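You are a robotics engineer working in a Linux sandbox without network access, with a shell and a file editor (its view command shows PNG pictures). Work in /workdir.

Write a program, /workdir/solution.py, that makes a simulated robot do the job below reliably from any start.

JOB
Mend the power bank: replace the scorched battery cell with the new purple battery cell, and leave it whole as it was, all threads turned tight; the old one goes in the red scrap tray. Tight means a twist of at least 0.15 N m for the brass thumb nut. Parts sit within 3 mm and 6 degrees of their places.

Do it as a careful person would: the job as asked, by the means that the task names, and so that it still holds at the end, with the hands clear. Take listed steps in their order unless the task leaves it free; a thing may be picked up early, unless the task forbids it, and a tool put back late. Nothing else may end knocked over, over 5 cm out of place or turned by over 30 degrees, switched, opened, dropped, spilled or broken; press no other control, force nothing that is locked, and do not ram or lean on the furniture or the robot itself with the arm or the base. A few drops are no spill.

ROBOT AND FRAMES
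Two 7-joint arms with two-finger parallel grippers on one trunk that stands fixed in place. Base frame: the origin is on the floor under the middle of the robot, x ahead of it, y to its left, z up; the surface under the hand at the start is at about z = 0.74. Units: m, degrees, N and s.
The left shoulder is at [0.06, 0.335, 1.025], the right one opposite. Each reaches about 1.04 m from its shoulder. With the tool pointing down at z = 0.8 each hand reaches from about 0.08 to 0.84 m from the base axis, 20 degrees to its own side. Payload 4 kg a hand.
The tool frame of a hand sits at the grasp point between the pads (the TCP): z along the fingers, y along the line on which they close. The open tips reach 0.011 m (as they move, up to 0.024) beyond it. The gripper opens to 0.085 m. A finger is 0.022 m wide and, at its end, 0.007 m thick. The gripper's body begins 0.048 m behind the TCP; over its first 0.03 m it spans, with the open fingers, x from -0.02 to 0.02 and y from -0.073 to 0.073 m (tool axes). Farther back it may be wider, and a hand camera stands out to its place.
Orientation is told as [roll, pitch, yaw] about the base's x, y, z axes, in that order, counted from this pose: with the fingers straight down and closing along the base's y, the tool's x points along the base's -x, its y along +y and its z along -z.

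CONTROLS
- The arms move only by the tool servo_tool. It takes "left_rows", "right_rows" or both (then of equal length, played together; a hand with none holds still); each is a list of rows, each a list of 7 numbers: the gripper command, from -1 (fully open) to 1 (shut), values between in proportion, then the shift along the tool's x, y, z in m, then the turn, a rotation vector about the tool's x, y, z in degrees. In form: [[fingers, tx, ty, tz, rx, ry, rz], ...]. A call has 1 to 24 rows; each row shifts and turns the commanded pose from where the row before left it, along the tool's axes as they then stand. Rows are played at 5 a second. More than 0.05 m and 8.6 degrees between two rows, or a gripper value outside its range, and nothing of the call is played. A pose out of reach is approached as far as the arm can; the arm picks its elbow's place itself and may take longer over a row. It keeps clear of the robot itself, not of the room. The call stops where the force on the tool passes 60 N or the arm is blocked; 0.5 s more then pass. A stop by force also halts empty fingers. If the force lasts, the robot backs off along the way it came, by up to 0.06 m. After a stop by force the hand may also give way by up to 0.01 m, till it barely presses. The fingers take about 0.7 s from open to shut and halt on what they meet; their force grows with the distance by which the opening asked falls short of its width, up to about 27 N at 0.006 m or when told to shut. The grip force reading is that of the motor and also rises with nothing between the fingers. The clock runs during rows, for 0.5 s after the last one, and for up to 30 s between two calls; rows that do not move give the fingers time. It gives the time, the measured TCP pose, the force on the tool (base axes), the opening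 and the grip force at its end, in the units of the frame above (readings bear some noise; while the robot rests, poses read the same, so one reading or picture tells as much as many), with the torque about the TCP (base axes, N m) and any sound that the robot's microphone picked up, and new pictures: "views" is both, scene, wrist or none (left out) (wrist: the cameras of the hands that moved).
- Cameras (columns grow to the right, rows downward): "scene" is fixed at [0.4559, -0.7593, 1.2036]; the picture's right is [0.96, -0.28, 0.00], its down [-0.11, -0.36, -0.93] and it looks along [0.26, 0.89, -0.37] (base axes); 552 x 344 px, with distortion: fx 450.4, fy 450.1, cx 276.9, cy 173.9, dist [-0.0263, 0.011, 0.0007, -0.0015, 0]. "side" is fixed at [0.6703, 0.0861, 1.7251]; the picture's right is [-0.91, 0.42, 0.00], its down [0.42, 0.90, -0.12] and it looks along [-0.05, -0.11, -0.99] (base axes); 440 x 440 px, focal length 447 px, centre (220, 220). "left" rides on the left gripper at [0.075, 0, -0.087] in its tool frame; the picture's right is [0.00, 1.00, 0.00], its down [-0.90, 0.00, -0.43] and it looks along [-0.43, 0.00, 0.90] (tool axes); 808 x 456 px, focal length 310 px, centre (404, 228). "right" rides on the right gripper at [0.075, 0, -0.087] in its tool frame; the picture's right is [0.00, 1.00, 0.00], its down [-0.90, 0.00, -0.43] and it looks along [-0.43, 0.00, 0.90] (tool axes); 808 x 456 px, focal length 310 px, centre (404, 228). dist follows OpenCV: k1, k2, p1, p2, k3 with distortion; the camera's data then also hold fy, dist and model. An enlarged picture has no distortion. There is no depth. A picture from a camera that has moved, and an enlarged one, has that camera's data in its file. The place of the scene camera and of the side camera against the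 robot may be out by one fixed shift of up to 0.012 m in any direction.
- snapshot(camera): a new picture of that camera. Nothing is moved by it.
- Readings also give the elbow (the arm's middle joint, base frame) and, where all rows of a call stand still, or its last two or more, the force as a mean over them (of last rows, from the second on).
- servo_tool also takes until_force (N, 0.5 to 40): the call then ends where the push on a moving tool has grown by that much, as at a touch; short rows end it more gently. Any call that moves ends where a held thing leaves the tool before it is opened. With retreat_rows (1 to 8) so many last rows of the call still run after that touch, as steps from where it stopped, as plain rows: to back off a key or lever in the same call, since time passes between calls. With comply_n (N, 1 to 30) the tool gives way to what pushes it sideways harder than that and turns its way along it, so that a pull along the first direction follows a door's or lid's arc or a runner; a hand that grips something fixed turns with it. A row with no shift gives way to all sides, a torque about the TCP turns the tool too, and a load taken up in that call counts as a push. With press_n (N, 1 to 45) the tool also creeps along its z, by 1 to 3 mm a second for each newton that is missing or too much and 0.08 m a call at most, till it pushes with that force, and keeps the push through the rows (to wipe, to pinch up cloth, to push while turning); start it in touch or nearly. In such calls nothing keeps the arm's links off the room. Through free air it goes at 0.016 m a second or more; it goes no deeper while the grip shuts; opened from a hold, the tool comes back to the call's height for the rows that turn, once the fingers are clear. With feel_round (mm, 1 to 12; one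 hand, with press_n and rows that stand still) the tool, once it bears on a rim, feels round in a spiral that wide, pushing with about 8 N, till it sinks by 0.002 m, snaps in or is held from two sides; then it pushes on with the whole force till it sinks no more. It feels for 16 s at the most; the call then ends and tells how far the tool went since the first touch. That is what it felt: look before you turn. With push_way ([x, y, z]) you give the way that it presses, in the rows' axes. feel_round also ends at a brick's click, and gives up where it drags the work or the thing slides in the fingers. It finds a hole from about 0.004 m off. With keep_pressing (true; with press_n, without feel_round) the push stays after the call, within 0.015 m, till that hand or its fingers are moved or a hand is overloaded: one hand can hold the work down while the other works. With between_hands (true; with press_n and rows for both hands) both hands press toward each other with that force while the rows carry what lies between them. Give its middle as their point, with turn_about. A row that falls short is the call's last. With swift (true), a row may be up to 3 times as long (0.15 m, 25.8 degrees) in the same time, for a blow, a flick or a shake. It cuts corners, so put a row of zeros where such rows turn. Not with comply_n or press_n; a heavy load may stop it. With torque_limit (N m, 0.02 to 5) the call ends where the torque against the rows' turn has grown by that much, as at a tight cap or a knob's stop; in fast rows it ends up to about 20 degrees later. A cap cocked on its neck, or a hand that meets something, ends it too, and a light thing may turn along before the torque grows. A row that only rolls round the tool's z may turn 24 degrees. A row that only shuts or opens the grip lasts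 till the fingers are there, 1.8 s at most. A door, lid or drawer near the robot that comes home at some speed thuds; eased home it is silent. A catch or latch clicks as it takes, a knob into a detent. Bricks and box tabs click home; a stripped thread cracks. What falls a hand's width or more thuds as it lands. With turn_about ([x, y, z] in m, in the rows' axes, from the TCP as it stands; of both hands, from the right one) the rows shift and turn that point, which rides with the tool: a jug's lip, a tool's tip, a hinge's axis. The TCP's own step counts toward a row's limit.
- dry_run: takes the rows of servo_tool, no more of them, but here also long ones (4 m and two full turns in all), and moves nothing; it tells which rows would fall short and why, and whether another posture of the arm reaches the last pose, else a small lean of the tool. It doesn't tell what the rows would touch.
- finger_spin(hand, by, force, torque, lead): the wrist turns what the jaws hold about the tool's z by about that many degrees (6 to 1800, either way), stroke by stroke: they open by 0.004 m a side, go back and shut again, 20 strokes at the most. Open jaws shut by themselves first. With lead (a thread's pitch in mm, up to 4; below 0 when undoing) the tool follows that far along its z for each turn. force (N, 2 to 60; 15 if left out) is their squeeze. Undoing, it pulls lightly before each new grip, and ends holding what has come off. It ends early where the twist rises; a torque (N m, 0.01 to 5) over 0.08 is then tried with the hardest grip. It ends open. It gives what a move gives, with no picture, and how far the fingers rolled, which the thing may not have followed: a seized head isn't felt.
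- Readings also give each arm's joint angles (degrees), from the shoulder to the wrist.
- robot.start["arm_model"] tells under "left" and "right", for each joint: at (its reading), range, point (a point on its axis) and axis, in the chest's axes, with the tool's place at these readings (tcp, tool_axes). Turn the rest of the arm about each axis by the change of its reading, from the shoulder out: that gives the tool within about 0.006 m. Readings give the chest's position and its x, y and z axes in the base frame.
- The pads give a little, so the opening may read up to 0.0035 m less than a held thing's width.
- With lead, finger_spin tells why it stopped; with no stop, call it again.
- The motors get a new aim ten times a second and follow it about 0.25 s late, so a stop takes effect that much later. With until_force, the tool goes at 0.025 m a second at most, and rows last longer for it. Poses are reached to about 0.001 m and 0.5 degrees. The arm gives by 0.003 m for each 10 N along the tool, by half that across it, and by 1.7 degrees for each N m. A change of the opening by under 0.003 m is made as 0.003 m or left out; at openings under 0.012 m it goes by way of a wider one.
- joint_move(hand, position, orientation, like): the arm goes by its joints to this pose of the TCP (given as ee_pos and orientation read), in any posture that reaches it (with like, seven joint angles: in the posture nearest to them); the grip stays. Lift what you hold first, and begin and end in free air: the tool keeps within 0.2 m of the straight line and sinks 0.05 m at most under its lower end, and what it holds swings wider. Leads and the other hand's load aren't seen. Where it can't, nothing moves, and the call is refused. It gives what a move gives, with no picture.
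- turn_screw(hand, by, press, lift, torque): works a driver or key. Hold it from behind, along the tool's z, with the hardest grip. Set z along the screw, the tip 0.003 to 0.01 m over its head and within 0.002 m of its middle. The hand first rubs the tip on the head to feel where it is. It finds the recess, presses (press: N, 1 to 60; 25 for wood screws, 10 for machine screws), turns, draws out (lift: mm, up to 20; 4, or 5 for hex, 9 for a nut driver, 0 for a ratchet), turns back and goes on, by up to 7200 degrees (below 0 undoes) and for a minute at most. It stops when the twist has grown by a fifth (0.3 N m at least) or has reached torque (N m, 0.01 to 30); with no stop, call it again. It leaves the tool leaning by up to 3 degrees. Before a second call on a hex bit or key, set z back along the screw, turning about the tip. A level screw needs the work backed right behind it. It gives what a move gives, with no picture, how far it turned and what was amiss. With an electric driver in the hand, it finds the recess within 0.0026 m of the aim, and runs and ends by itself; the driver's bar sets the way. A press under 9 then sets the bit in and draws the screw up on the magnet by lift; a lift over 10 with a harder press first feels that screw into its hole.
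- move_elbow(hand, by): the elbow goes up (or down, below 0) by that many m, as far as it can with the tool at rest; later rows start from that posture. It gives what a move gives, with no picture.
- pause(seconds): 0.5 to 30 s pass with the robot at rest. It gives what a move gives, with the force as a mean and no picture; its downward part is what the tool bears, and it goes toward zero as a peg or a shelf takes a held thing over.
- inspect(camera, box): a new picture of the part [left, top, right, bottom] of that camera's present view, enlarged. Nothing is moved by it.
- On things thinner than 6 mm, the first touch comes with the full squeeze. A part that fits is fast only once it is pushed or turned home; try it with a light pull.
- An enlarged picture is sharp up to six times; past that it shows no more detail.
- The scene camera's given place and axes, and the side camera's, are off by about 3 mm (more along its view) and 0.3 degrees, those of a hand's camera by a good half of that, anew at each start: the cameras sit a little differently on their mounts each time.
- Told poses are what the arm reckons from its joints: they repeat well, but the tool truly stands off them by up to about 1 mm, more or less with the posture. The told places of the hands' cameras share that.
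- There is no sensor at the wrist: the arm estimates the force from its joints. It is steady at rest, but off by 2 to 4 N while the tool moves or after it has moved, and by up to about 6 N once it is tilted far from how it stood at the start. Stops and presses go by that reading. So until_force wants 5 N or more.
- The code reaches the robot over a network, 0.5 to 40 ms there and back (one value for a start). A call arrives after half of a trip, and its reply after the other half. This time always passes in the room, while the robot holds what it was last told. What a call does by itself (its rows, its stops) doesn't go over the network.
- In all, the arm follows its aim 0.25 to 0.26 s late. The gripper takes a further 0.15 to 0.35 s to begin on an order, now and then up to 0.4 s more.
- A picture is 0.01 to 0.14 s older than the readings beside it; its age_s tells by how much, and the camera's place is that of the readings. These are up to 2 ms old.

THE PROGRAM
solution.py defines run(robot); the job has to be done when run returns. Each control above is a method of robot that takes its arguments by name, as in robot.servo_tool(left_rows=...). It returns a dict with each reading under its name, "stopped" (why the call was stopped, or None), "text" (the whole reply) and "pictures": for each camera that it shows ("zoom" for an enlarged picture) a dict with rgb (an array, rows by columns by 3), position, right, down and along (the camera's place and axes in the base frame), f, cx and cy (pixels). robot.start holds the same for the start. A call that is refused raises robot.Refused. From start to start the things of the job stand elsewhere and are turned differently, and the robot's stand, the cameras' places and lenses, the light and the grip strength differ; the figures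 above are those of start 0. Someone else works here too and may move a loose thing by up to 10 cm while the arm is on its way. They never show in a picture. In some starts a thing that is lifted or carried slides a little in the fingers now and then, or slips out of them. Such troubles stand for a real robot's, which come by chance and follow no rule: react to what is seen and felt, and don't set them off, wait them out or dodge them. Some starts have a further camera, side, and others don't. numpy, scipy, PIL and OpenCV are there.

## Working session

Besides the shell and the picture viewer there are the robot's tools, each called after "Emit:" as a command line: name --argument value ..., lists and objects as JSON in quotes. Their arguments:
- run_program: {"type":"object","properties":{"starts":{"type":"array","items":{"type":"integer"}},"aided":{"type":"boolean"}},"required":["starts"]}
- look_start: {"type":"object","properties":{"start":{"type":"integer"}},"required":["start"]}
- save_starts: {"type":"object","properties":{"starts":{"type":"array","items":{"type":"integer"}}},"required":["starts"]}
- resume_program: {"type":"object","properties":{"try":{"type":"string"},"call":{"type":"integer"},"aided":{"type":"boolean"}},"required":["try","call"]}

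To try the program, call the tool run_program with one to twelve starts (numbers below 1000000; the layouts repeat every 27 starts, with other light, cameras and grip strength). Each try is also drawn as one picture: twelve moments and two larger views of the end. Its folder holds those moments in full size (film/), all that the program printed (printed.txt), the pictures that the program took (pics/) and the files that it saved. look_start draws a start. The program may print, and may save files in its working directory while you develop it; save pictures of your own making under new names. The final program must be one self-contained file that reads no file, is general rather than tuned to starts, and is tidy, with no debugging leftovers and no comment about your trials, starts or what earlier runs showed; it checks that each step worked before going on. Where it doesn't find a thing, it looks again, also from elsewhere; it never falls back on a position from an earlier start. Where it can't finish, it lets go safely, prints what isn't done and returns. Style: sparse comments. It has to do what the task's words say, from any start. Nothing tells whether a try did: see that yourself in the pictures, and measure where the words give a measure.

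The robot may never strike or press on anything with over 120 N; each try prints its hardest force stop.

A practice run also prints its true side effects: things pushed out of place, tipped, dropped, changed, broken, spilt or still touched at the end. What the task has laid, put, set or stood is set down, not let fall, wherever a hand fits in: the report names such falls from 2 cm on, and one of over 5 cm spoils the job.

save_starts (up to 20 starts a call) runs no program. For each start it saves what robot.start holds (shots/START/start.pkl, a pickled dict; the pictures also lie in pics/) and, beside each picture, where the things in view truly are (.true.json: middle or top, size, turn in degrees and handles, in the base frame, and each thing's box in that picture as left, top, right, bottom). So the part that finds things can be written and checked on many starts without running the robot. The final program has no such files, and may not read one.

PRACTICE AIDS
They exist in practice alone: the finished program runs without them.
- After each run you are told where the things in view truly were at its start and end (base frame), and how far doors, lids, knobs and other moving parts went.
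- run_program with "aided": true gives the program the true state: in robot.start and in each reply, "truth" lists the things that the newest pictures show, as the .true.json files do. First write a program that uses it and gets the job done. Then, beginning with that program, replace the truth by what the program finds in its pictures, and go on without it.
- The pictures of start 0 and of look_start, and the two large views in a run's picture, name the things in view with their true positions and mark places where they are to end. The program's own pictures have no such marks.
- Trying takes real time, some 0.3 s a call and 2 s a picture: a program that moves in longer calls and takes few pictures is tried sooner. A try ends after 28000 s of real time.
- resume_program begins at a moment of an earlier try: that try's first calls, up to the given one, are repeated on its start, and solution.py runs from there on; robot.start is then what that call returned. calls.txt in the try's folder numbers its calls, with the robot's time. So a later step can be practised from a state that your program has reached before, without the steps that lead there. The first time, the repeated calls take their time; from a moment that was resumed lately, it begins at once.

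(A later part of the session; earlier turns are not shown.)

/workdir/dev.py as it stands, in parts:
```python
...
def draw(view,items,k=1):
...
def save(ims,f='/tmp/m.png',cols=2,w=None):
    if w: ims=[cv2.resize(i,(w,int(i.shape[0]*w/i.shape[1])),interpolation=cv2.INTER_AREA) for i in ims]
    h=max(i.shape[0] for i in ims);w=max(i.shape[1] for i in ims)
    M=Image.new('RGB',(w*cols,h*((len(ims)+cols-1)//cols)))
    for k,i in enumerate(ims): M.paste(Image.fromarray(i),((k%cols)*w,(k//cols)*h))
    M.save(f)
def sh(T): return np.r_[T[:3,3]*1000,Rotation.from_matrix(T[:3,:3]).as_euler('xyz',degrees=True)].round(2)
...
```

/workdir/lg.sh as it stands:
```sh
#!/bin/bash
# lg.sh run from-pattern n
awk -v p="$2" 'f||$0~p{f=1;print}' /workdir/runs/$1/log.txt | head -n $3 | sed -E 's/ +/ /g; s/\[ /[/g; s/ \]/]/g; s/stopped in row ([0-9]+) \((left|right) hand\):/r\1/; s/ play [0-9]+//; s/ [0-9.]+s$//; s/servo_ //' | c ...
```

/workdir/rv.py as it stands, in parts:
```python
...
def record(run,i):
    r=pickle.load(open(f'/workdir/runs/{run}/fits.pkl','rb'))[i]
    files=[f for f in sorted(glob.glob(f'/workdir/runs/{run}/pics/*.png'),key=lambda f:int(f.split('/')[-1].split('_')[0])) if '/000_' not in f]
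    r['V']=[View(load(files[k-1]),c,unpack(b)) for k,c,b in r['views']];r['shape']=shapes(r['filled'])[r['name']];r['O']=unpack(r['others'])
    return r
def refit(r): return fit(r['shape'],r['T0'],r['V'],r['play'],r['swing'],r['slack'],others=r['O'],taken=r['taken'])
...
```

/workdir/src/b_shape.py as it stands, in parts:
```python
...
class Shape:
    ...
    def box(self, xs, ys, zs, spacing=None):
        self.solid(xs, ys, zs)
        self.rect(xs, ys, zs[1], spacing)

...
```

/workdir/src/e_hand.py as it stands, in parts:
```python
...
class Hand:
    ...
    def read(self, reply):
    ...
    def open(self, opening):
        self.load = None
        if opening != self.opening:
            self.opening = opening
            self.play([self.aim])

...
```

```bash
cd /workdir && ./lg.sh 014_start18 ">> load_cell" 400 170 | grep -vE "^\[[0-9 .]+\] fit#[0-9]+ (tray|cradle|cover|nut|scorched|mat)" | grep -E "fit#|TOUCH|until|!!|->|held" | head -70
```

```text
[250 567.3] fit#73 new cell pic [37] score 0.56 [625.64 -67.14 756.72 -1.86 -0. 122.69] moved [-2.7 -2.71 -0.03 -2.9 0. 0.37] ERR [0.6 -0.1 2.7] yaw -0.3 tilt 0
[253 571.9] R 9 {'until_force': 6} [624.4 -67.7 775.5] [-0.2, 2.0, -147.3] F [-2.0, 0.6, -0.6] gap 29.3 q7 9.9 
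[258 579.1] fit#74 new cell pic [39, 38] score 0.65 [520.63 58.17 791.23 1.01 0. 0.56] moved [0.24 0.39 -1.27 0.51 -0. -0.14] ERR [0.6 -0.8 1.2] yaw -0.4 tilt 4
[258 579.1] fit#75 bank pic [38, 39] score 0.46 [555.21 60.82 745.45 0.17 0.02 0.03] moved [1.11 2.31 0.41 0.09 -0.04 -0.43] ERR [0.2 -0.2 -0.1] yaw 0.0 tilt 0
[258 579.1] !! line_up the bank is not where it was
[258 579.1] !! put_back the bank is not where it was
[258 579.1] !! load_cell the bank is not where it was
[261 586.0] R 11 {'until_force': 6} [624.4 -53.3 776.9] [0.2, 0.1, 89.8] F [1.4, 0.4, 0.3] gap 18.5 q7 -98.4 r9 TOUCH 
[262 587.4] R 6 {'until_force': 9} [624.5 -53.2 776.4] [0.2, 0.4, 89.7] F [1.5, 0.2, -0.6] gap 18.5 q7 -98.8 r5 TOUCH 
[262 587.4] -> lower 5.584888572823243
[265 589.6] fit#76 new cell pic [40] score 0.71 [624.47 -52.97 756.56 -1.59 -0.01 -0.3] moved [-0.2 -0. 5.72 -1.71 -0.01 -0.09] ERR [0.5 -1. 2.6] yaw -0.3 tilt 2
[269 597.4] fit#77 bank pic [41] score 0.52 [552.29 60.59 745.67 0.2 0.2 -0.31] moved [-1.8 2.1 0.63 0.12 0.13 -0.77] ERR [-2.6 -0.5 0.2] yaw -0.3 tilt 0
[269 597.4] fit#81 retainer pic [41] score 0.99 [487.79 229.67 745.98 -0.06 0.38 -0.32] moved [0.18 0.39 0.31 -0.04 0.09 -0.21] ERR [-1.2 -0.3 1.] yaw -0.3 tilt 0
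[269 597.4] fit#82 board pic [41] score 0.85 [620.61 58.23 743.8 -0.08 0.56 -0.46] moved [0.17 0.27 0.07 0.02 -0.01 0.03] ERR [-2.4 -0.8 -1.] yaw -0.5 tilt 0
[269 597.4] fit#86 new cell pic [41] score 0.68 [621.37 -50.69 756.91 -1. 0.01 -0.5] moved [-3.12 2.25 0.42 0.59 0.01 -0.2] ERR [-2.6 1.3 2.9] yaw -0.5 tilt 2
[272 604.3] fit#87 new cell pic [42] score 0.50 [623.08 -51.1 754.65 -0.17 0.01 -0.38] moved [1.72 -0.35 -2.27 0.84 0.01 0.12] ERR [-0.9 0.9 0.7] yaw -0.4 tilt 2
[277 610.6] L 9 {'until_force': 6} [623.5 -48.1 773.3] [-0.3, 12.4, 89.9] F [-1.3, 0.6, 0.0] gap 27.6 q7 50.6 
[282 615.4] fit#88 new cell pic [44, 43] score 0.57 [518.99 59.88 792.34 -1.4 0.09 -0.45] moved [-0.19 -1.15 -0.41 -1.7 -0.01 -0.53] ERR [-1. -0.1 1.3] yaw -0.4 tilt 2
[282 615.4] fit#89 bank pic [43, 44] score 0.63 [553.46 61.6 745.73 0.17 0.2 -0.02] moved [1.16 1.02 0.06 -0.03 0. 0.28] ERR [-1.5 0.5 0.2] yaw -0.0 tilt 0
[282 615.4] held [0.19 2.86 19.14 179.9 -10.3 -89.45] nominal [0. 2.27 18.64 180. -12. -90.]
[287 622.2] L 9 {'until_force': 6} [552.7 64.3 791.9] [0.2, 10.3, 90.4] F [-3.2, -1.1, 0.1] gap 18.5 q7 50.9 r4 TOUCH 
[288 624.1] L 8 {'until_force': 9} [553.8 64.1 780.9] [0.7, 10.2, 91.0] F [-1.6, -2.4, 2.2] gap 18.5 q7 50.6 r7 TOUCH 
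[288 624.1] -> lower 3.023369571324208
[289 625.8] L 6 {'until_force': 20} [554.3 63.6 778.2] [-0.1, 10.4, 90.4] F [-6.3, 1.6, 17.7] gap 18.5 q7 50.8 
[289 625.8] -> lower 0.32336957132417243
[293 628.7] fit#90 new cell pic [46, 45] score 0.54 [553.82 61.38 759.2 -0.48 0.24 -0.12] moved [0.32 -0.18 0.47 -0.65 0.04 -0.1] ERR [-1.2 0.4 1.2] yaw -0.1 tilt 1
[293 628.7] fit#91 bank pic [45, 46] score 0.45 [554.47 61.6 744.76 -0.27 0.15 -0.62] moved [1.01 -0.01 -0.97 -0.43 -0.05 -0.6] ERR [-0.5 0.7 -0.7] yaw -0.6 tilt 0
[293 628.7] -> off_seat inf
[293 628.7] !! load_cell the new cell does not sit right
[297 635.6] fit#92 bank pic [47] score 0.50 [552.3 61.03 745.79 0.28 0.34 -0.25] moved [-1.16 -0.57 0.06 0.12 0.14 -0.23] ERR [-2.5 -0.1 0.3] yaw -0.3 tilt 0
[297 635.6] fit#96 retainer pic [47] score 0.97 [487.75 229.7 746.22 -0.15 0.48 -0.09] moved [-0.04 0.03 0.24 -0.09 0.1 0.23] ERR [-1.2 -0.3 1.2] yaw -0.1 tilt 0
[297 635.6] fit#97 board pic [47] score 0.86 [620.71 58.53 743.7 -0.08 0.56 -0.32] moved [0.1 0.3 -0.11 -0.01 0.01 0.14] ERR [-2.3 -0.5 -1.1] yaw -0.3 tilt 0
[297 635.6] fit#101 new cell pic [47] score 0.32 [552.43 59.75 754.15 -0. 0. -0.46] moved [-1.08 -1.81 0.15 -0. 0. -0.43] ERR [-2.6 -1.2 -3.8] yaw -0.5 tilt 1
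[297 635.6] fit#102 new cell pic [47] score 0.32 [552.36 59.78 754.31 -0. 0. -0.39] moved [-0.06 0.03 0.16 -0. 0. 0.06] ERR [-2.6 -1.2 -3.7] yaw -0.4 tilt 1
[298 635.6] fit#103 new cell pic [48] score 0.63 [552.9 60.75 757.54 -1.14 -0.24 -0.25] moved [0.52 0.97 3.23 -1.14 -0.24 0.15] ERR [-2.1 -0.2 -0.5] yaw -0.3 tilt 1
[301 645.6] fit#104 retainer pic [49] score 0.61 [488.47 230.71 746.73 -0.08 0.48 -0.32] moved [0.72 1. 0.52 0.07 0.01 -0.22] ERR [-0.5 0.7 1.7] yaw -0.3 tilt 0
[303 649.0] L 8 {'until_force': 6} [489.1 230.2 770.6] [-0.4, -0.2, -90.5] F [-3.4, -2.8, -0.1] gap 35.3 q7 -87.2 
[308 653.8] fit#105 retainer pic [51, 50] score 0.88 [515.5 59.54 786.91 0.83 0.3 -0.5] moved [0.05 -1.94 -1.07 0.43 -0. -0.] ERR [-0.5 -0.5 -0.1] yaw -0.5 tilt 1
[308 653.8] fit#106 bank pic [50, 51] score 0.51 [552.55 59.74 745.84 0.24 0.44 -0.24] moved [0.25 -1.29 0.05 -0.04 0.1 0.01] ERR [-2.3 -1.4 0.3] yaw -0.2 tilt 0
[308 653.8] held [-0.05 2.12 25.36 -180. 0.43 90.] nominal [0. 0. 24.31 180. 0. 90.]
[311 659.7] L 7 {'until_force': 6} [553.7 61.6 793.1] [-0.3, -0.2, -90.4] F [-2.4, -1.1, 1.6] gap 24.0 q7 -106.6 r7 TOUCH 
[311 659.7] -> lower -0.702954903443409
[315 662.1] fit#107 retainer pic [53, 52] score 0.64 [553.05 60.16 769.36 0.36 0. -0.34] moved [0.33 0.52 0.92 0.12 -0.44 -0.09] ERR [-0.9 -0.9 1.4] yaw -0.3 tilt 0
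[315 662.1] fit#108 bank pic [52, 53] score 0.52 [553.37 58.81 742.62 0.22 0.44 -0.38] moved [0.85 -0.94 -3.21 -0.02 0. -0.14] ERR [-1.4 -2.3 -2.9] yaw -0.4 tilt 0
[315 662.1] -> off_seat 4.742735877005803
[315 662.1] !! put_on the retainer does not sit right
[318 667.8] fit#109 bank pic [54] score 0.22 [551.54 60.58 741.94 0.36 0.45 -0.32] moved [-1.84 1.75 -0.71 0.14 0. 0.06] ERR [-3.3 -0.6 -3.6] yaw -0.3 tilt 0
[318 667.8] fit#113 board pic [54] score 0.83 [620.41 58.35 744.06 -0.09 0.54 -0.37] moved [-0.3 -0.18 0.36 -0.01 -0.02 -0.06] ERR [-2.6 -0.6 -0.7] yaw -0.4 tilt 0
[318 667.8] fit#117 bank pic [54] score 0.23 [551.84 61.04 745.67 0.01 0.25 -0.3] moved [-1.55 2.22 0.67 0.01 0.25 0.08] ERR [-3.1 0. 0.2] yaw -0.3 tilt 0
[318 667.8] fit#118 bank pic [54] score 0.24 [551.82 61.02 745.77 0.05 0.41 -0.3] moved [-0.01 -0.01 0.09 0.04 0.16 0.] ERR [-3. 0. 0.3] yaw -0.3 tilt 0
[318 667.8] fit#119 bank pic [54] score 0.23 [551.81 61.01 745.8 0.08 0.51 -0.3] moved [-0.01 -0.01 0.04 0.03 0.1 -0.] ERR [-3. -0. 0.3] yaw -0.3 tilt 0
[318 667.8] fit#120 bank pic [54] score 0.23 [551.84 61.04 745.67 0.01 0.25 -0.3] moved [-11.07 1.58 0.67 0.01 0.25 0.08] ERR [-3.1 0. 0.2] yaw -0.3 tilt 0
[318 667.8] fit#121 bank pic [54] score 0.24 [551.82 61.03 745.76 0.05 0.41 -0.3] moved [-0.01 -0.01 0.09 0.04 0.16 0.] ERR [-3. 0. 0.3] yaw -0.3 tilt 0
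[318 667.8] fit#122 bank pic [54] score 0.23 [551.81 61.01 745.8 0.08 0.51 -0.3] moved [-0.01 -0.01 0.04 0.03 0.1 -0.] ERR [-3. -0. 0.3] yaw -0.3 tilt 0
[322 695.2] fit#123 bank pic [55] score 0.31 [563.57 59.52 744.29 -0.16 0. -3.95] moved [-129.72 129.76 -0.71 -0.16 0. -3.56] ERR [8.6 -1.4 -1.2] yaw -3.9 tilt 0
[325 709.1] fit#124 bank pic [56] score 0.22 [552.04 60.74 745.86 -0.22 0.28 -0.27] moved [-11.58 0.41 1.57 -0.07 0.27 3.67] ERR [-2.8 -0.2 0.4] yaw -0.3 tilt 0
[325 709.1] fit#125 bank pic [56] score 0.23 [552.04 60.74 746.08 -0.23 0.47 -0.27] moved [-0.01 -0. 0.22 -0. 0.18 0.] ERR [-2.8 -0.2 0.6] yaw -0.3 tilt 0
[328 715.3] fit#126 bank pic [57] score 0.34 [554.69 60.03 744.32 -0.14 0.15 -0.13] moved [-8.9 230.59 -0.68 -0.14 0.15 0.26] ERR [-0.2 -0.9 -1.2] yaw -0.1 tilt 0
[331 728.5] fit#127 bank pic [58] score 0.23 [552.37 59.74 743.87 -0.08 0.25 -0.32] moved [-2.32 -0.3 -0.46 0.06 0.1 -0.19] ERR [-2.5 -1.2 -1.6] yaw -0.3 tilt 0
[331 728.5] fit#128 bank pic [58] score 0.24 [552.44 61.01 745.48 -0.17 0.34 -0.3] moved [0.06 1.27 1.61 -0.09 0.09 0.02] ERR [-2.4 0.1 -0.] yaw -0.3 tilt 0
[333 731.2] fit#129 bank pic [59] score 0.27 [551.77 60.43 744.64 -0.14 0.35 -0.3] moved [-10.44 -229.02 -0.36 -0.14 0.35 0.08] ERR [-3.1 -0.5 -0.9] yaw -0.3 tilt 0
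[335 741.9] fit#130 bank pic [60] score 0.22 [552.08 59.77 743.74 -0.08 0.31 -0.31] moved [0.32 -0.66 -0.9 0.06 -0.04 -0.01] ERR [-2.8 -1.2 -1.8] yaw -0.3 tilt 0
[335 741.9] fit#131 bank pic [60] score 0.22 [552.08 59.76 743.58 -0.1 0.28 -0.32] moved [-0. -0.01 -0.16 -0.02 -0.03 -0.] ERR [-2.8 -1.2 -1.9] yaw -0.3 tilt 0
[337 744.6] fit#132 bank pic [61] score 0.32 [545.43 61.39 744.81 -0.04 0.03 3.24] moved [-147.09 -128.49 -0.19 -0.04 0.03 3.62] ERR [-9.6 0.4 -0.7] yaw 3.2 tilt 0
[339 755.5] fit#133 bank pic [62] score 0.24 [552.13 60.82 745.72 -0.12 0.06 -0.37] moved [6.65 -0.95 0.91 -0.08 0.03 -3.61] ERR [-2.8 -0.1 0.2] yaw -0.4 tilt 0
[339 755.5] fit#134 bank pic [62] score 0.22 [552.06 59.61 744.19 0. 0.08 -0.38] moved [-0.05 -1.21 -1.53 0.12 0.03 -0.01] ERR [-2.9 -1.4 -1.3] yaw -0.4 tilt 0
[341 757.8] fit#135 bank pic [63] score 0.26 [552.3 59.5 744.15 0.09 -0.17 -0.38] moved [99.4 0.38 -0.85 0.09 -0.17 0.] ERR [-2.8 -1.5 -1.4] yaw -0.4 tilt 0
[343 768.9] fit#136 bank pic [64] score 0.22 [552.42 59.43 743.88 0.07 0.07 -0.36] moved [0.11 -0.08 -0.27 -0.02 0.23 0.02] ERR [-2.6 -1.6 -1.6] yaw -0.4 tilt 0
[343 768.9] fit#137 bank pic [64] score 0.22 [552.42 59.42 743.88 0.05 0.2 -0.34] moved [0.01 -0. -0. -0.02 0.14 0.02] ERR [-2.5 -1.6 -1.6] yaw -0.3 tilt 0
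[346 776.2] fit#138 bank pic [65] score 0.15 [571.54 61.54 745.22 -0.02 0.07 0.07] moved [-241.55 61.47 0.22 -0.02 0.07 0.45] ERR [16.6 0.5 -0.3] yaw 0.1 tilt 0
```

```bash
cd /workdir && cat dev.py && python rv.py 014_start5 83 84
```

```text
import glob,json,pickle,sys
from PIL import Image
for f in sorted(glob.glob('/workdir/src/[a-y]_*.py')): exec(compile(open(f).read(),f,'exec'))
np.set_printoptions(precision=3,suppress=True,linewidth=200)
def load(f):
    d=json.load(open(f[:-4]+'.json'));d['rgb']=np.array(Image.open(f).convert('RGB'));return d
def told(p):
    A=np.array([p['right'],p['down'],p['along']]).T
    return pose(p['position'],Rotation.from_matrix(A).as_matrix())
def draw(view,items,k=1):
    im=cv2.resize(view.rgb,None,fx=k,fy=k,interpolation=cv2.INTER_CUBIC)
    for shape,T in items:
        p,n,_=view.edges(shape,T)
        if not len(p): continue
        uv=view.project(apply(T,p))
        off,found=view.nearest_edges(uv,n,max(1.5,0.3*view.scale(apply(T,p).mean(0))))
        for u,f in zip(uv,found): cv2.circle(im,tuple(int(x) for x in np.round(((u+.5)*k-.5)*16)),16,(0,255,0) if f else (255,0,255),-1,cv2.LINE_AA,4)
    return im
def save(ims,f='/tmp/m.png',cols=2,w=None):
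    if w: ims=[cv2.resize(i,(w,int(i.shape[0]*w/i.shape[1])),interpolation=cv2.INTER_AREA) for i in ims]
    h=max(i.shape[0] for i in ims);w=max(i.shape[1] for i in ims)
    M=Image.new('RGB',(w*cols,h*((len(ims)+cols-1)//cols)))
    for k,i in enumerate(ims): M.paste(Image.fromarray(i),((k%cols)*w,(k//cols)*h))
    M.save(f)
def sh(T): return np.r_[T[:3,3]*1000,Rotation.from_matrix(T[:3,:3]).as_euler('xyz',degrees=True)].round(2)
NOMINAL=pose([0.075,0,-0.0866],np.array([[0,1,0],[-np.cos(np.radians(25.5)),0,-np.sin(np.radians(25.5))],[-np.sin(np.radians(25.5)),0,np.cos(np.radians(25.5))]]).T)
def ext(g): return 0.0102+np.sqrt(0.05715**2-(0.0376-(0.085-g)/2)**2)-0.043
def grip_block(g):
    s=Shape();e=ext(g)*1000;h=g*500
    for k in(-1,1):
        s.solid((-11,11),(k*h,k*(h+8)),(e-38,e));s.solid((-8,8),(k*h,k*(h+17)),(e-45,e-8))
        s.solid((-14,14),(k*h,k*(h+26)),(e-70,e-35));s.solid((-20,20),(k*(h*.5+5),k*(h*.5+58)),(-100,-34))
    s.solid((-20,20),(-60,60),(-100,-55))
    return s
def bundle(x0,prior,scene,reaches=(2,1.2,.8,.5,.4,.4),verbose=False):
    """scene(x)-> list of (view,camera,shape,T)"""
    keys=list(x0);x=np.array([x0[k] for k in keys],float);a=x.copy();sg=np.array([prior.get(k,2.) for k in keys])
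    for reach in reaches:
        M=[]
        for v,cam,s,T in scene(dict(zip(keys,x))):
            v.camera=cam;eye=apply(inv(T),cam[:3,3]);p,t=s.edges(eye)
            idx=np.where(v.clear(apply(T,p))&~s.hides(p,eye,-.25*MM))[0]
            if not len(idx): M.append(None);continue
            p,n,_=v.edges(s,T);sc=v.scale(apply(T,p).mean(0));uv=v.project(apply(T,p))
            o,f=v.nearest_edges(uv,n,max(1.5,reach*sc))
            M.append((idx[f],n[f],((uv*n).sum(1)+o)[f],max(.45,.2*reach*sc),sc))
        def res(x,mm=False):
            r=[]
            for (v,cam,s,T),m in zip(scene(dict(zip(keys,x))),M):
                if m is None: continue
                v.camera=cam;p,_=s.edges(apply(inv(T),cam[:3,3]))
                r.append(((v.project(apply(T,p[m[0]]))*m[1]).sum(1)-m[2])/(m[4] if mm else m[3]))
            return r if mm else np.concatenate(r)
        for _ in range(3):
            r=res(x);J=np.array([(res(x+1e-4*e)-r)/1e-4 for e in np.eye(len(x))]).T
            w=.25/(1+(r/1.5)**2)**2;H=(J.T*w)@J+np.diag(sg**-2.)
            x=x-np.linalg.solve(H,(J.T*w)@r+(x-a)/sg**2)
    if verbose: print('median mm',[round(float(np.median(abs(r))),2) for r in res(x,True) if len(r)])
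    return dict(zip(keys,x)),dict(zip(keys,np.sqrt(np.diag(np.linalg.inv(H)))))
def tw(x,n): return twist(np.r_[[x[n+k]*MM for k in'xyz'],np.radians([x[n+k] for k in'abc'])])
def six(n,v=(0,)*6): return {n+k:w for k,w in zip('xyzabc',v)}
def pp(x,skip=()): print(' '.join(f'{k}={v:.2f}' for k,v in x.items() if k not in skip))
014_start5 83 retainer 0.62 [617.85  11.01 788.03  -0.37  -0.24   0.51]
014_start5 84 bank 0.61 [654.44  10.7  744.83  -0.09  -0.19   0.38]
```

View /tmp/m.png

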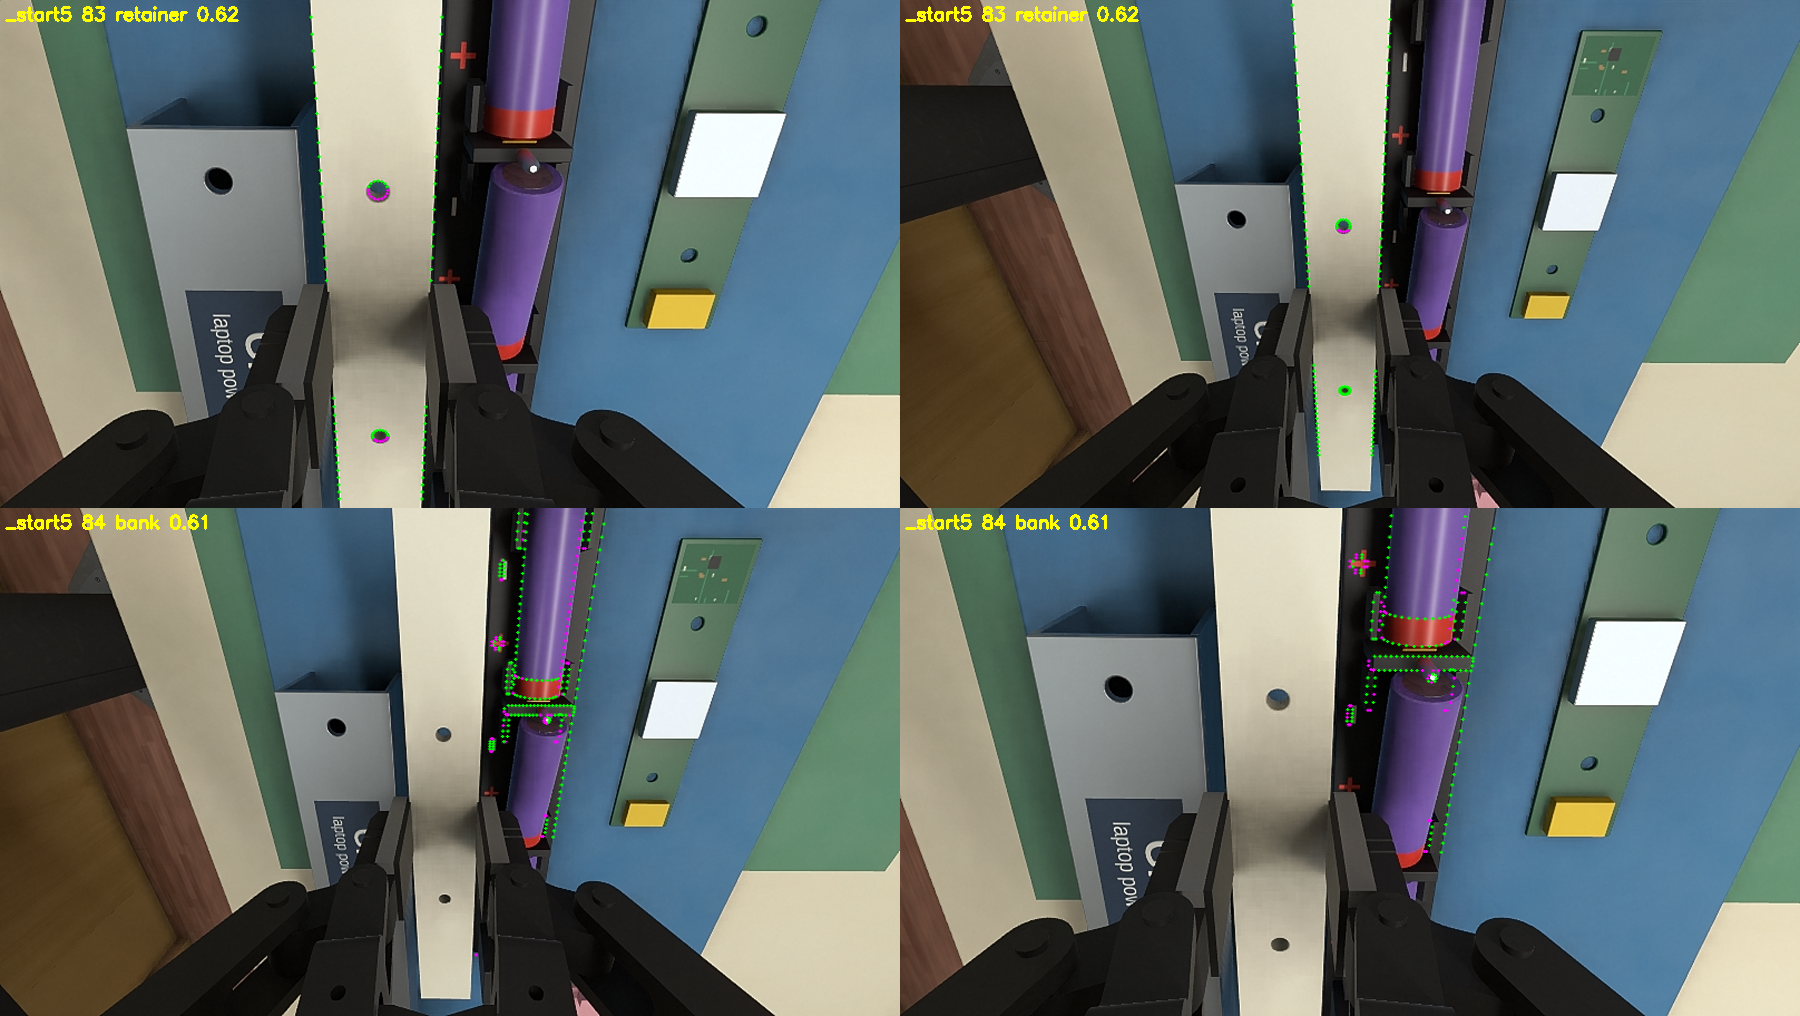

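```bash
cd /workdir && ls runs/014_start5/pics | head -8; ls shots | head -40 | tr '\n' ' '; python - <<'E'
import json,glob
f=sorted(glob.glob('/workdir/shots/5/pics/*.true.json')+glob.glob('/workdir/shots/5/*.true.json'))
print(f); print(open(f[0]).read()[:1500])
E
cat m6.py; tail -30 runs/014_start5/calls.txt | head -5
```

```text
000_left.json
000_left.png
000_right.json
000_right.png
000_scene.json
000_scene.png
000_side.json
000_side.png
0 1 10 11 12 13 14 15 16 17 18 19 2 20 21 22 23 24 25 26 3 4 5 6 7 8 9 ['/workdir/shots/5/pics/000_left.true.json', '/workdir/shots/5/pics/000_right.true.json', '/workdir/shots/5/pics/000_scene.true.json', '/workdir/shots/5/pics/000_side.true.json']
{"time_s": 0.0, "things": [{"name": "power bank cover", "centre": [0.655, 0.01, 0.766], "size": [0.268, 0.04, 0.035], "yaw": -90.0, "tilt": 0, "foot_top_z": [0.749, 0.784], "box": [126, 253, 324, 289]}, {"name": "purple battery cell", "centre": [0.653, -0.22, 0.754], "size": [0.064, 0.018, 0.018], "yaw": -97.0, "tilt": 0, "foot_top_z": [0.745, 0.763], "box": [55, 257, 110, 273]}, {"name": "brass thumb nut", "centre": [0.655, 0.131, 0.79], "size": [0.025, 0.024, 0.013], "yaw": -90.0, "tilt": 0, "foot_top_z": [0.784, 0.797], "box": [297, 272, 316, 290]}, {"name": "brass thumb nut", "centre": [0.655, -0.111, 0.79], "size": [0.025, 0.024, 0.013], "yaw": -90.0, "tilt": 0, "foot_top_z": [0.784, 0.797], "box": [124, 272, 147, 290]}, {"name": "red scrap tray inside", "top": [0.737, 0.2, 0.749], "size": [0.11, 0.07], "yaw": -90.0}, {"name": "cell cradle", "centre": [0.725, -0.19, 0.75], "size": [0.06, 0.044, 0.011], "yaw": -90.0, "tilt": 0, "foot_top_z": [0.745, 0.756], "box": [100, 289, 148, 311]}, {"name": "power bank", "centre": [0.655, 0.01, 0.77], "size": [0.268, 0.04, 0.049], "yaw": -90.0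, "tilt": 0, "foot_top_z": [0.745, 0.794], "box": [133, 252, 325, 284]}, {"name": "blue work mat", "centre": [0.665, 0.01, 0.742], "size": [0.52, 0.25, 0.005], "yaw": -90.0, "tilt": 0, "foot_top_z": [0.74, 0.745], "box": [33, 192, 405, 329]}, {"name": "red scrap tray", "centre": [0.737, 0.2, 0.758], "size": [0.12, 0.08, 0.026], "yaw": -90.0, "tilt": 0, "foot_top_z": [0.745, 0.771], "box": [321, 
exec(open('/workdir/rv.py').read().split("if __name__")[0])
R=[record(f'013_start{s}',i) for s,ids in ((0,(13,15,17)),(13,(13,15)),(15,(13,15)),(19,(13,15,17))) for i in ids]
def cov(x):
    s=Shape(4);s.box(both(x['w']),both(134),(0,35));s.rect(both(x['lw']),(x['l0'],x['l1']),35.2);return s
x0=dict(w=19.9,lw=13,l0=0,l1=90);pr=dict(w=.5,lw=1,l0=2,l1=2)
for k,r in enumerate(R):
    T=levelled(r['T']);T[2,3]=.749
    r['B']=T;x0.update(six(f'p{k}'));pr.update({f'p{k}a':.3,f'p{k}b':.3})
    r['V'][0].blockers+=[(nut_shape(),T@shift(y=j*121,z=35)) for j in(-1,1)]
x,sd=bundle(x0,pr,lambda x:[(r['V'][0],r['views'][0][1],cov(x),r['B']@tw(x,f'p{k}')) for k,r in enumerate(R)],reaches=(3,2.5,2,1.2,.8,.5),verbose=True)
print({k:round(x[k],2) for k in('w','lw','l0','l1')},[round(x[f'p{k}z'],1) for k in range(len(R))])
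R=[record(f'013_start{s}',i) for s,ids in ((0,(19,)),(13,(17,)),(19,(21,))) for i in ids]
def tr(x):
    s=Shape(3)
    for k in (-1,1): s.line((k*x['w'],-50,x['h']),(k*x['w'],50,x['h']));s.line((-30,k*x['l'],x['h']),(30,k*x['l'],x['h']),2)
    return s
for k,r in enumerate(R):
    x0=dict(w=39.5,l=59.5,h=25,**six('p'));pr=dict(h=.01,pz=.01,pa=.1,pb=.1);T=levelled(r['T']);T[2,3]=.745
    x,sd=bundle(x0,pr,lambda x:[(r['V'][0],r['views'][0][1],tr(x),T@tw(x,'p'))],verbose=True);pp(x)
743 1142.1 s servo_tool
744 1142.1 s snapshot
745 1142.1 s inspect
746 1144.7 s servo_tool
747 1145.9 s servo_tool
```

```bash
cd /workdir && for s in 3 21; do echo == $s; ./lg.sh 014_start$s ">> load_cell" 330 170 | grep -vE "^\[[0-9 .]+\] fit#[0-9]+ (tray|cradle|cover|nut|scorched|mat|board|retainer)" | grep -E "fit#|TOUCH|!!|->|held|grip" | head -42; done
```

```text
== 3
[317 723.8] >> choose_grip new cell
[317 723.8] grip 7.4 right [-0. -0. 18.7 180. 0. -90.] 28
[317 723.8] >> choose_grip new cell
[317 723.8] grip 7.4 right [-0. -0. 18.7 180. 0. -90.] 28
[321 729.9] fit#123 new cell pic [48] score 0.70 [649.96 -164.25 757.17 -1.5 -0.04 78.28] moved [-2.09 -2.57 -1.21 0.05 -0. -1.17] ERR [1. 0.7 3.2] yaw 0.3 tilt 0
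[331 742.0] fit#124 new cell pic [50, 49] score 0.74 [622.11 59.53 791.77 -0.29 0.2 -0.16] moved [0.18 -0.04 -0.32 0.11 0. -0.16] ERR [0.1 -0.5 2.8] yaw -0.2 tilt 1
[331 742.0] fit#125 bank pic [49, 50] score 0.63 [654.9 61.59 745.27 -0.29 0.17 -0.04] moved [-0.72 2.31 -0.13 -0.14 0.02 0.02] ERR [-0. 1.7 -0.2] yaw -0.0 tilt 0
[331 742.0] held [-0.18 0.07 19.03 180. -0.11 -89.84] nominal [-0. -0. 18.7 180. 0. -90.]
[337 749.5] R 9 {'until_force': 6} [654.3 62.2 797.7] [0.1, 0.2, 90.3] F [-2.0, -0.1, 0.1] gap 18.1 q7 -113.2 r3 TOUCH 
[338 750.6] R 9 {'until_force': 9} [654.3 62.2 797.] [0.2, 0.0, 90.2] F [-1.7, 0.4, -0.8] gap 18.5 q7 -113.2 r3 TOUCH 
[338 750.6] -> lower 19.70591179961012
[342 753.7] fit#126 new cell pic [52, 51] score 0.66 [621.23 62.07 792.87 0.33 0.2 0.14] moved [0.02 0. 0.1 1.12 -0. 0.2] ERR [0.2 0.1 2.9] yaw 0.1 tilt 2
[342 753.7] fit#127 bank pic [51, 52] score 0.60 [654.88 62.87 745.14 -0.36 0.17 -0.05] moved [-0.02 1.27 -0.12 -0.06 0. -0.01] ERR [-0. 1. -0.4] yaw -0.1 tilt 0
[342 753.7] held [-0.2 0.44 18.92 -180. -1.23 -90.05] nominal [-0. -0. 18.7 180. 0. -90.]
[348 761.3] R 9 {'until_force': 6} [655.2 63.1 797.5] [0.3, 1.2, 89.6] F [-2.7, 0.6, -1.1] gap 18.1 q7 -115.9 r3 TOUCH 
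[349 762.4] R 9 {'until_force': 9} [655. 63.2 797.1] [0.0, 1.6, 89.7] F [-2.4, 0.0, -2.2] gap 18.5 q7 -116.0 r3 TOUCH 
[349 762.4] -> lower 20.034601049400692
[353 764.9] fit#128 new cell pic [54, 53] score 0.76 [620.97 63.42 792.62 0.55 0. -0.33] moved [-0.02 -0.02 0.14 0.92 -0. -0.07] ERR [-0. -0.6 2.6] yaw -0.3 tilt 2
[353 764.9] fit#129 bank pic [53, 54] score 0.65 [655.32 63.07 744.98 -0.42 0.13 -0.04] moved [0.44 0.2 -0.17 -0.06 -0.03 0.02] ERR [0.4 1.2 -0.5] yaw -0.0 tilt 0
[353 764.9] held [-0.17 0.75 18.77 180. -2.15 -89.97] nominal [-0. -0. 18.7 180. 0. -90.]
[359 772.8] R 9 {'until_force': 6} [654.7 63.4 787.8] [-0.1, 3.0, 89.8] F [-0.6, -0.3, -0.3] gap 18.5 q7 -117.5 r4 TOUCH 
[360 774.1] R 7 {'until_force': 9} [654.1 63.5 787.6] [0.1, 3.2, 90.0] F [0.1, 0.0, -0.2] gap 18.5 q7 -117.7 r4 TOUCH 
[360 774.1] -> lower 10.867559315494434
[361 776.1] R 8 {'until_force': 20} [653.6 63.8 787.3] [0.7, 3.1, 90.1] F [-2.3, 0.4, -0.3] gap 18.5 q7 -118.2 r7 TOUCH 
[362 778.4] -> lower 10.167559315494511
[366 781.6] fit#130 new cell pic [56, 55] score 0.33 [654.41 61.85 759.52 -2.42 0.12 -1.53] moved [-0.95 -1.33 1.53 -1.99 -0. -1.49] ERR [0.4 -1.2 -5.5] yaw -0.5 tilt 13
[366 781.6] -> off_seat inf
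[366 781.6] !! load_cell the new cell does not sit right
[371 791.3] fit#131 bank pic [57] score 0.52 [652.11 62.6 745.43 -0.23 0.28 -0.98] moved [-3.21 -0.47 0.44 0.19 0.15 -0.94] ERR [-1.8 -0.3 -0.1] yaw 0.0 tilt 0
[371 791.3] fit#140 new cell pic [57] score 0.52 [650.45 61. 754.26 -0.01 -0. 0.9] moved [-4.9 -2.17 0.26 -0.01 -0. 0.94] ERR [-3.6 -2. -10.7] yaw 1.9 tilt 13
[371 791.3] fit#141 new cell pic [57] score 0.50 [652.42 61.06 754.45 -0.01 -0. -0.53] moved [1.98 0.03 0.19 -0. -0. -1.43] ERR [-1.6 -1.9 -10.5] yaw 0.5 tilt 13
[372 791.3] fit#142 new cell pic [58] score 0.44 [652.27 61.17 756.87 -0.52 -0.01 -0.08] moved [-0.15 0.11 2.41 -0.52 -0. 0.46] ERR [-1.7 -1.8 -8.1] yaw 0.9 tilt 13
[372 791.3] fit#143 new cell pic [57] score 0.54 [652.65 61.24 757.88 0.01 0. -0.37] moved [-2.69 -1.92 -0.12 0.01 0. -0.34] ERR [-1.3 -1.8 -7.1] yaw 0.6 tilt 13
[372 791.3] fit#144 new cell pic [57] score 0.54 [652.65 61.24 757.76 0.02 0. -0.37] moved [-0.01 0. -0.12 0.01 0. 0.01] ERR [-1.4 -1.8 -7.2] yaw 0.6 tilt 13
[373 791.3] fit#145 new cell pic [59] score 0.54 [652.38 61.42 758.8 1.28 -0. -0.13] moved [-0.26 0.18 1.04 1.26 -0. 0.24] ERR [-1.6 -1.6 -6.2] yaw 0.9 tilt 13
[373 791.3] >> choose_grip retainer
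[373 791.3] grip 5.0 left [0. 0. 24.31 180. 0. 90.] 35
[373 791.3] >> choose_grip retainer
[373 791.3] grip 5.0 left [0. 0. 24.31 180. 0. 90.] 35
[376 803.6] !! close_on the retainer is not where it was
[376 803.6] !! put_on the retainer is not where it was
[380 809.8] fit#147 bank pic [61] score 0.52 [651.99 62.86 745.61 -0.03 0.44 -0.9] moved [-0.12 0.26 0.18 0.2 0.16 0.08] ERR [-1.8 -0.1 0.1] yaw 0.1 tilt 0
== 21
[227 511.0] >> choose_grip new cell
[227 511.0] grip 7.4 right [-0. -0. 18.7 180. 0. -90.] 28
[227 511.0] >> choose_grip new cell
[227 511.0] grip 7.4 right [-0. -0. 18.7 180. 0. -90.] 28
[231 517.5] fit#50 new cell pic [30] score 0.65 [608.41 -240.51 756.65 -1.9 0.03 20.17] moved [1.17 -0.19 0.87 -1.72 0.03 0.23] ERR [0.4 -0.5 2.6] yaw 0.2 tilt 0
[240 528.3] fit#51 new cell pic [32, 31] score 0.74 [572.17 -40.37 790.89 0.69 0.1 0.1] moved [-0.1 0.97 -0.71 0.79 -0. 0.3] ERR [0.2 -0.4 1.9] yaw 0.1 tilt 2
[240 528.3] fit#52 bank pic [31, 32] score 0.65 [603.73 -38.89 744.7 -0.25 0.26 0.23] moved [-1.4 1.97 -0.71 -0.24 -0.05 0.25] ERR [-0.2 1.2 -0.8] yaw 0.2 tilt 0
[240 528.3] held [0.1 -0.7 19.42 -180. -0.79 -90.3] nominal [-0. -0. 18.7 180. 0. -90.]
[246 535.9] R 9 {'until_force': 6} [604.7 -39.4 796.8] [0.5, 0.8, 89.9] F [0.3, -1.6, 1.1] gap 18.0 q7 -110.9 r3 TOUCH 
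[247 537.0] R 9 {'until_force': 9} [604.3 -39.5 792.1] [0.3, 1.4, 89.9] F [-0.9, -0.5, 1.4] gap 18.0 q7 -111.4 r3 TOUCH 
[247 537.0] -> lower 14.973595569921837
[251 539.5] fit#53 new cell pic [34, 33] score 0.68 [569.63 -38.65 792.66 1.02 0.31 0.15] moved [-0.07 -0.01 0.18 1.12 0. -0.05] ERR [-0.4 -0.7 1.7] yaw 0.1 tilt 2
[251 539.5] fit#54 bank pic [33, 34] score 0.62 [603.7 -38.57 744.52 -0.35 0.06 0.22] moved [-0.03 0.32 -0.19 -0.1 -0.2 -0.01] ERR [-0.3 1.6 -1.] yaw 0.2 tilt 0
[251 539.5] held [0.17 -0.31 19.25 -179.99 -1.91 -90.25] nominal [-0. -0. 18.7 180. 0. -90.]
[257 547.2] R 9 {'until_force': 6} [603.7 -38.6 791.8] [0.2, 2.4, 90.0] F [-0.7, -2.2, 1.2] gap 18.0 q7 -111.9 r4 TOUCH 
[258 548.5] R 8 {'until_force': 9} [604.1 -39.1 788.3] [0.1, 1.9, 90.1] F [-1.4, -0.4, 0.4] gap 18.5 q7 -111.4 r4 TOUCH 
[258 548.5] -> lower 11.530915407277908
[259 550.4] R 8 {'until_force': 20} [604.6 -38.9 784.3] [0.1, 2.2, 90.1] F [-1.3, 0.4, 1.9] gap 18.5 q7 -111.4 r7 TOUCH 
[260 552.5] -> lower 7.03091540727796
[264 555.8] fit#55 new cell pic [36, 35] score 0.34 [605.2 -41.25 765.99 -0.94 0.07 0.38] moved [1.46 -2.82 8.46 -0.59 0. 0.16] ERR [0.2 -2.2 1.] yaw 1.4 tilt 13
[264 555.8] -> off_seat inf
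[264 555.8] !! load_cell the new cell does not sit right
[268 562.2] fit#56 bank pic [37] score 0.52 [603.82 -38.4 742.85 -0.38 -0.01 0.45] moved [0.12 0.18 -1.66 -0.03 -0.07 0.23] ERR [-0.2 0.8 -2.7] yaw 0.4 tilt 0
[276 580.6] fit#68 new cell pic [40] score 0.38 [605.16 -39.26 753.99 0. 0. -0.77] moved [1.44 -0.78 -0.01 0. 0. -1.] ERR [0.2 -0.3 -11.] yaw 0.2 tilt 13
[276 580.6] fit#69 new cell pic [40] score 0.21 [605.25 -36.25 753.99 0. -0. -0.43] moved [0.04 3.01 0.01 0. -0. 0.35] ERR [0.2 2.7 -11.] yaw 0.6 tilt 13
[277 580.6] fit#70 new cell pic [41] score 0.51 [603.48 -38.62 757.09 7.29 0.06 0.14] moved [-1.74 -2.38 3.09 7.29 0.06 0.57] ERR [-1.5 0.4 -7.9] yaw 1.1 tilt 13
[277 580.6] >> choose_grip new cell
[277 580.6] grip 4.4 right [0. 1.13 18.69 -180. -6. -90.] 28
[277 580.6] >> choose_grip new cell
[277 580.6] grip 4.4 right [0. 1.13 18.69 -180. -6. -90.] 28
[280 590.2] fit#71 new cell pic [42] score 0.53 [604.79 -36.75 761.28 10.39 0.09 -0.19] moved [1.31 2.39 3.92 3.09 0.05 -0.33] ERR [-0.2 2.3 -3.7] yaw 0.8 tilt 13
[290 600.9] fit#72 new cell pic [44, 43] score 0.58 [569.91 -39.57 795.39 0.25 -0.3 0.81] moved [-0.08 -1.15 5.64 1.06 -0. 0.28] ERR [-0.1 -0.6 2.4] yaw -0.2 tilt 2
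[290 600.9] fit#73 bank pic [43, 44] score 0.55 [604.48 -37.65 742.95 -0.39 -0.18 0.25] moved [0.67 0.74 0.11 -0.01 -0.17 -0.2] ERR [0.4 1.5 -2.5] yaw 0.2 tilt 0
[290 600.9] held [0.09 2.53 13. -179.97 -7.06 -90.28] nominal [0. 1.13 18.69 -180. -6. -90.]
[293 605.5] R 9 {'until_force': 6} [604.5 -35. 790.6] [-0.4, 7.6, 90.0] F [-0.4, -1.4, 3.6] gap 18.0 q7 -114.9 r2 TOUCH 
[294 606.9] R 9 {'until_force': 9} [605.1 -35.4 785.1] [-0.2, 7.5, 90.1] F [-1.4, 1.4, -0.3] gap 18.0 q7 -114.6 r4 TOUCH 
[294 606.9] -> lower 16.16365265079811
[298 609.3] fit#74 new cell pic [46, 45] score 0.58 [570.18 -37.75 794.75 3.8 -0.26 -0.11] moved [-0.09 -0.04 0.54 4.14 0. -0.03] ERR [0.2 0.3 1.7] yaw -0.1 tilt 5
[298 609.3] fit#75 bank pic [45, 46] score 0.63 [604.44 -37.66 744.01 -0.55 -0.14 0.14] moved [-0.03 -0.02 1.05 -0.16 0.03 -0.11] ERR [0.4 0.6 -1.5] yaw 0.1 tilt 0
[298 609.3] held [0.17 3.46 12.25 -179.95 -11.2 -90.26] nominal [0. 1.13 18.69 -180. -6. -90.]
[304 616.8] R 9 {'until_force': 6} [603.8 -34. 785.2] [-0.4, 11.7, 89.6] F [-1.5, 0.1, 2.8] gap 18.0 q7 -117.6 r3 TOUCH 
[305 617.9] R 8 {'until_force': 9} [604.1 -33.5 784.4] [-0.2, 11.6, 89.8] F [-1.5, -0.8, 0.3] gap 18.0 q7 -117.3 r3 TOUCH 
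```

```bash
cd /workdir && cat > v1.py <<'E'
exec(open('/workdir/rv.py').read().split("if __name__")[0])
run,i,k=sys.argv[1],int(sys.argv[2]),int(sys.argv[3]);box=[int(a) for a in sys.argv[4:8]];z=float(sys.argv[8])
r=record(run,i);v=r['V'][k];v.blockers+=r['O']
T=refit(r)[0] if len(sys.argv)>9 else r['T']
a=cv2.resize(v.rgb,None,fx=z,fy=z,interpolation=cv2.INTER_CUBIC);b=draw(v,[(r['shape'],T)],z)
g=lambda im:(255*(im[int(box[1]*z):int(box[3]*z),int(box[0]*z):int(box[2]*z)]/255.)**0.6).astype(np.uint8)
print(v.size,sh(T));save([g(a),g(b)])
E
python v1.py 014_start5 68 1 380 0 660 456 2.6
```

```text
[808 456] [654.18  11.68 744.83   0.01  -0.07   0.27]
```

View /tmp/m.png

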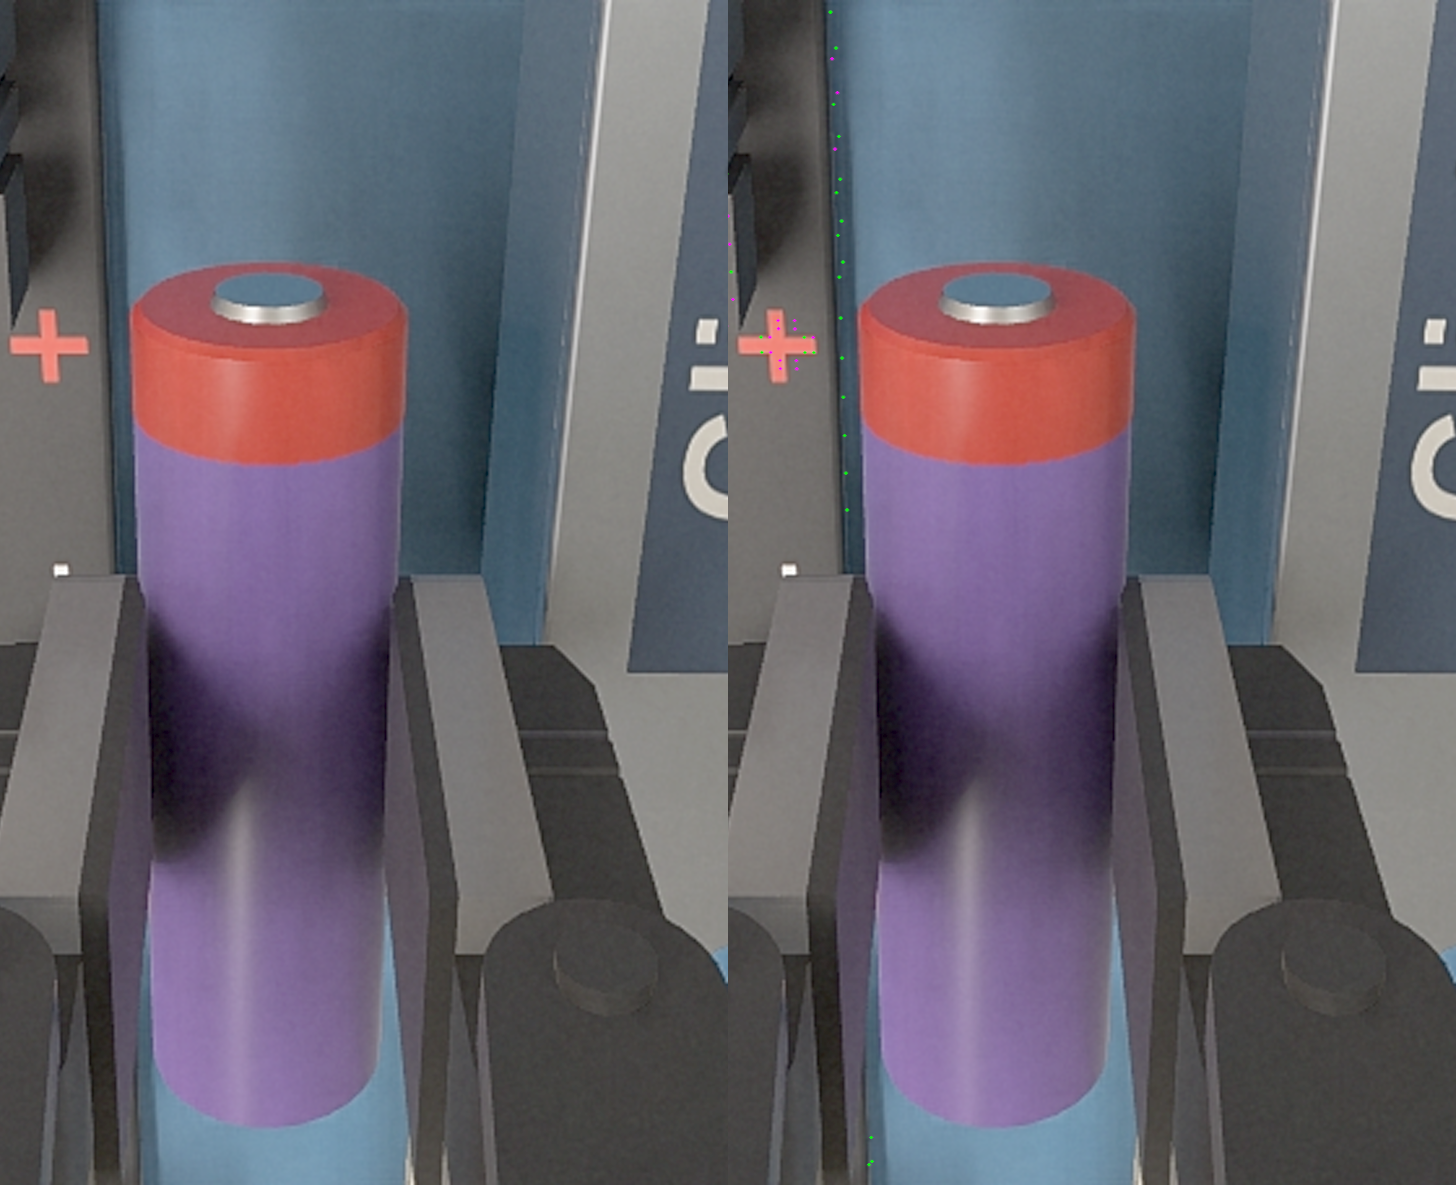

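```bash
cd /workdir && python v1.py 014_start5 68 1 230 0 440 456 2.4
```

```text
[808 456] [654.18  11.68 744.83   0.01  -0.07   0.27]
```

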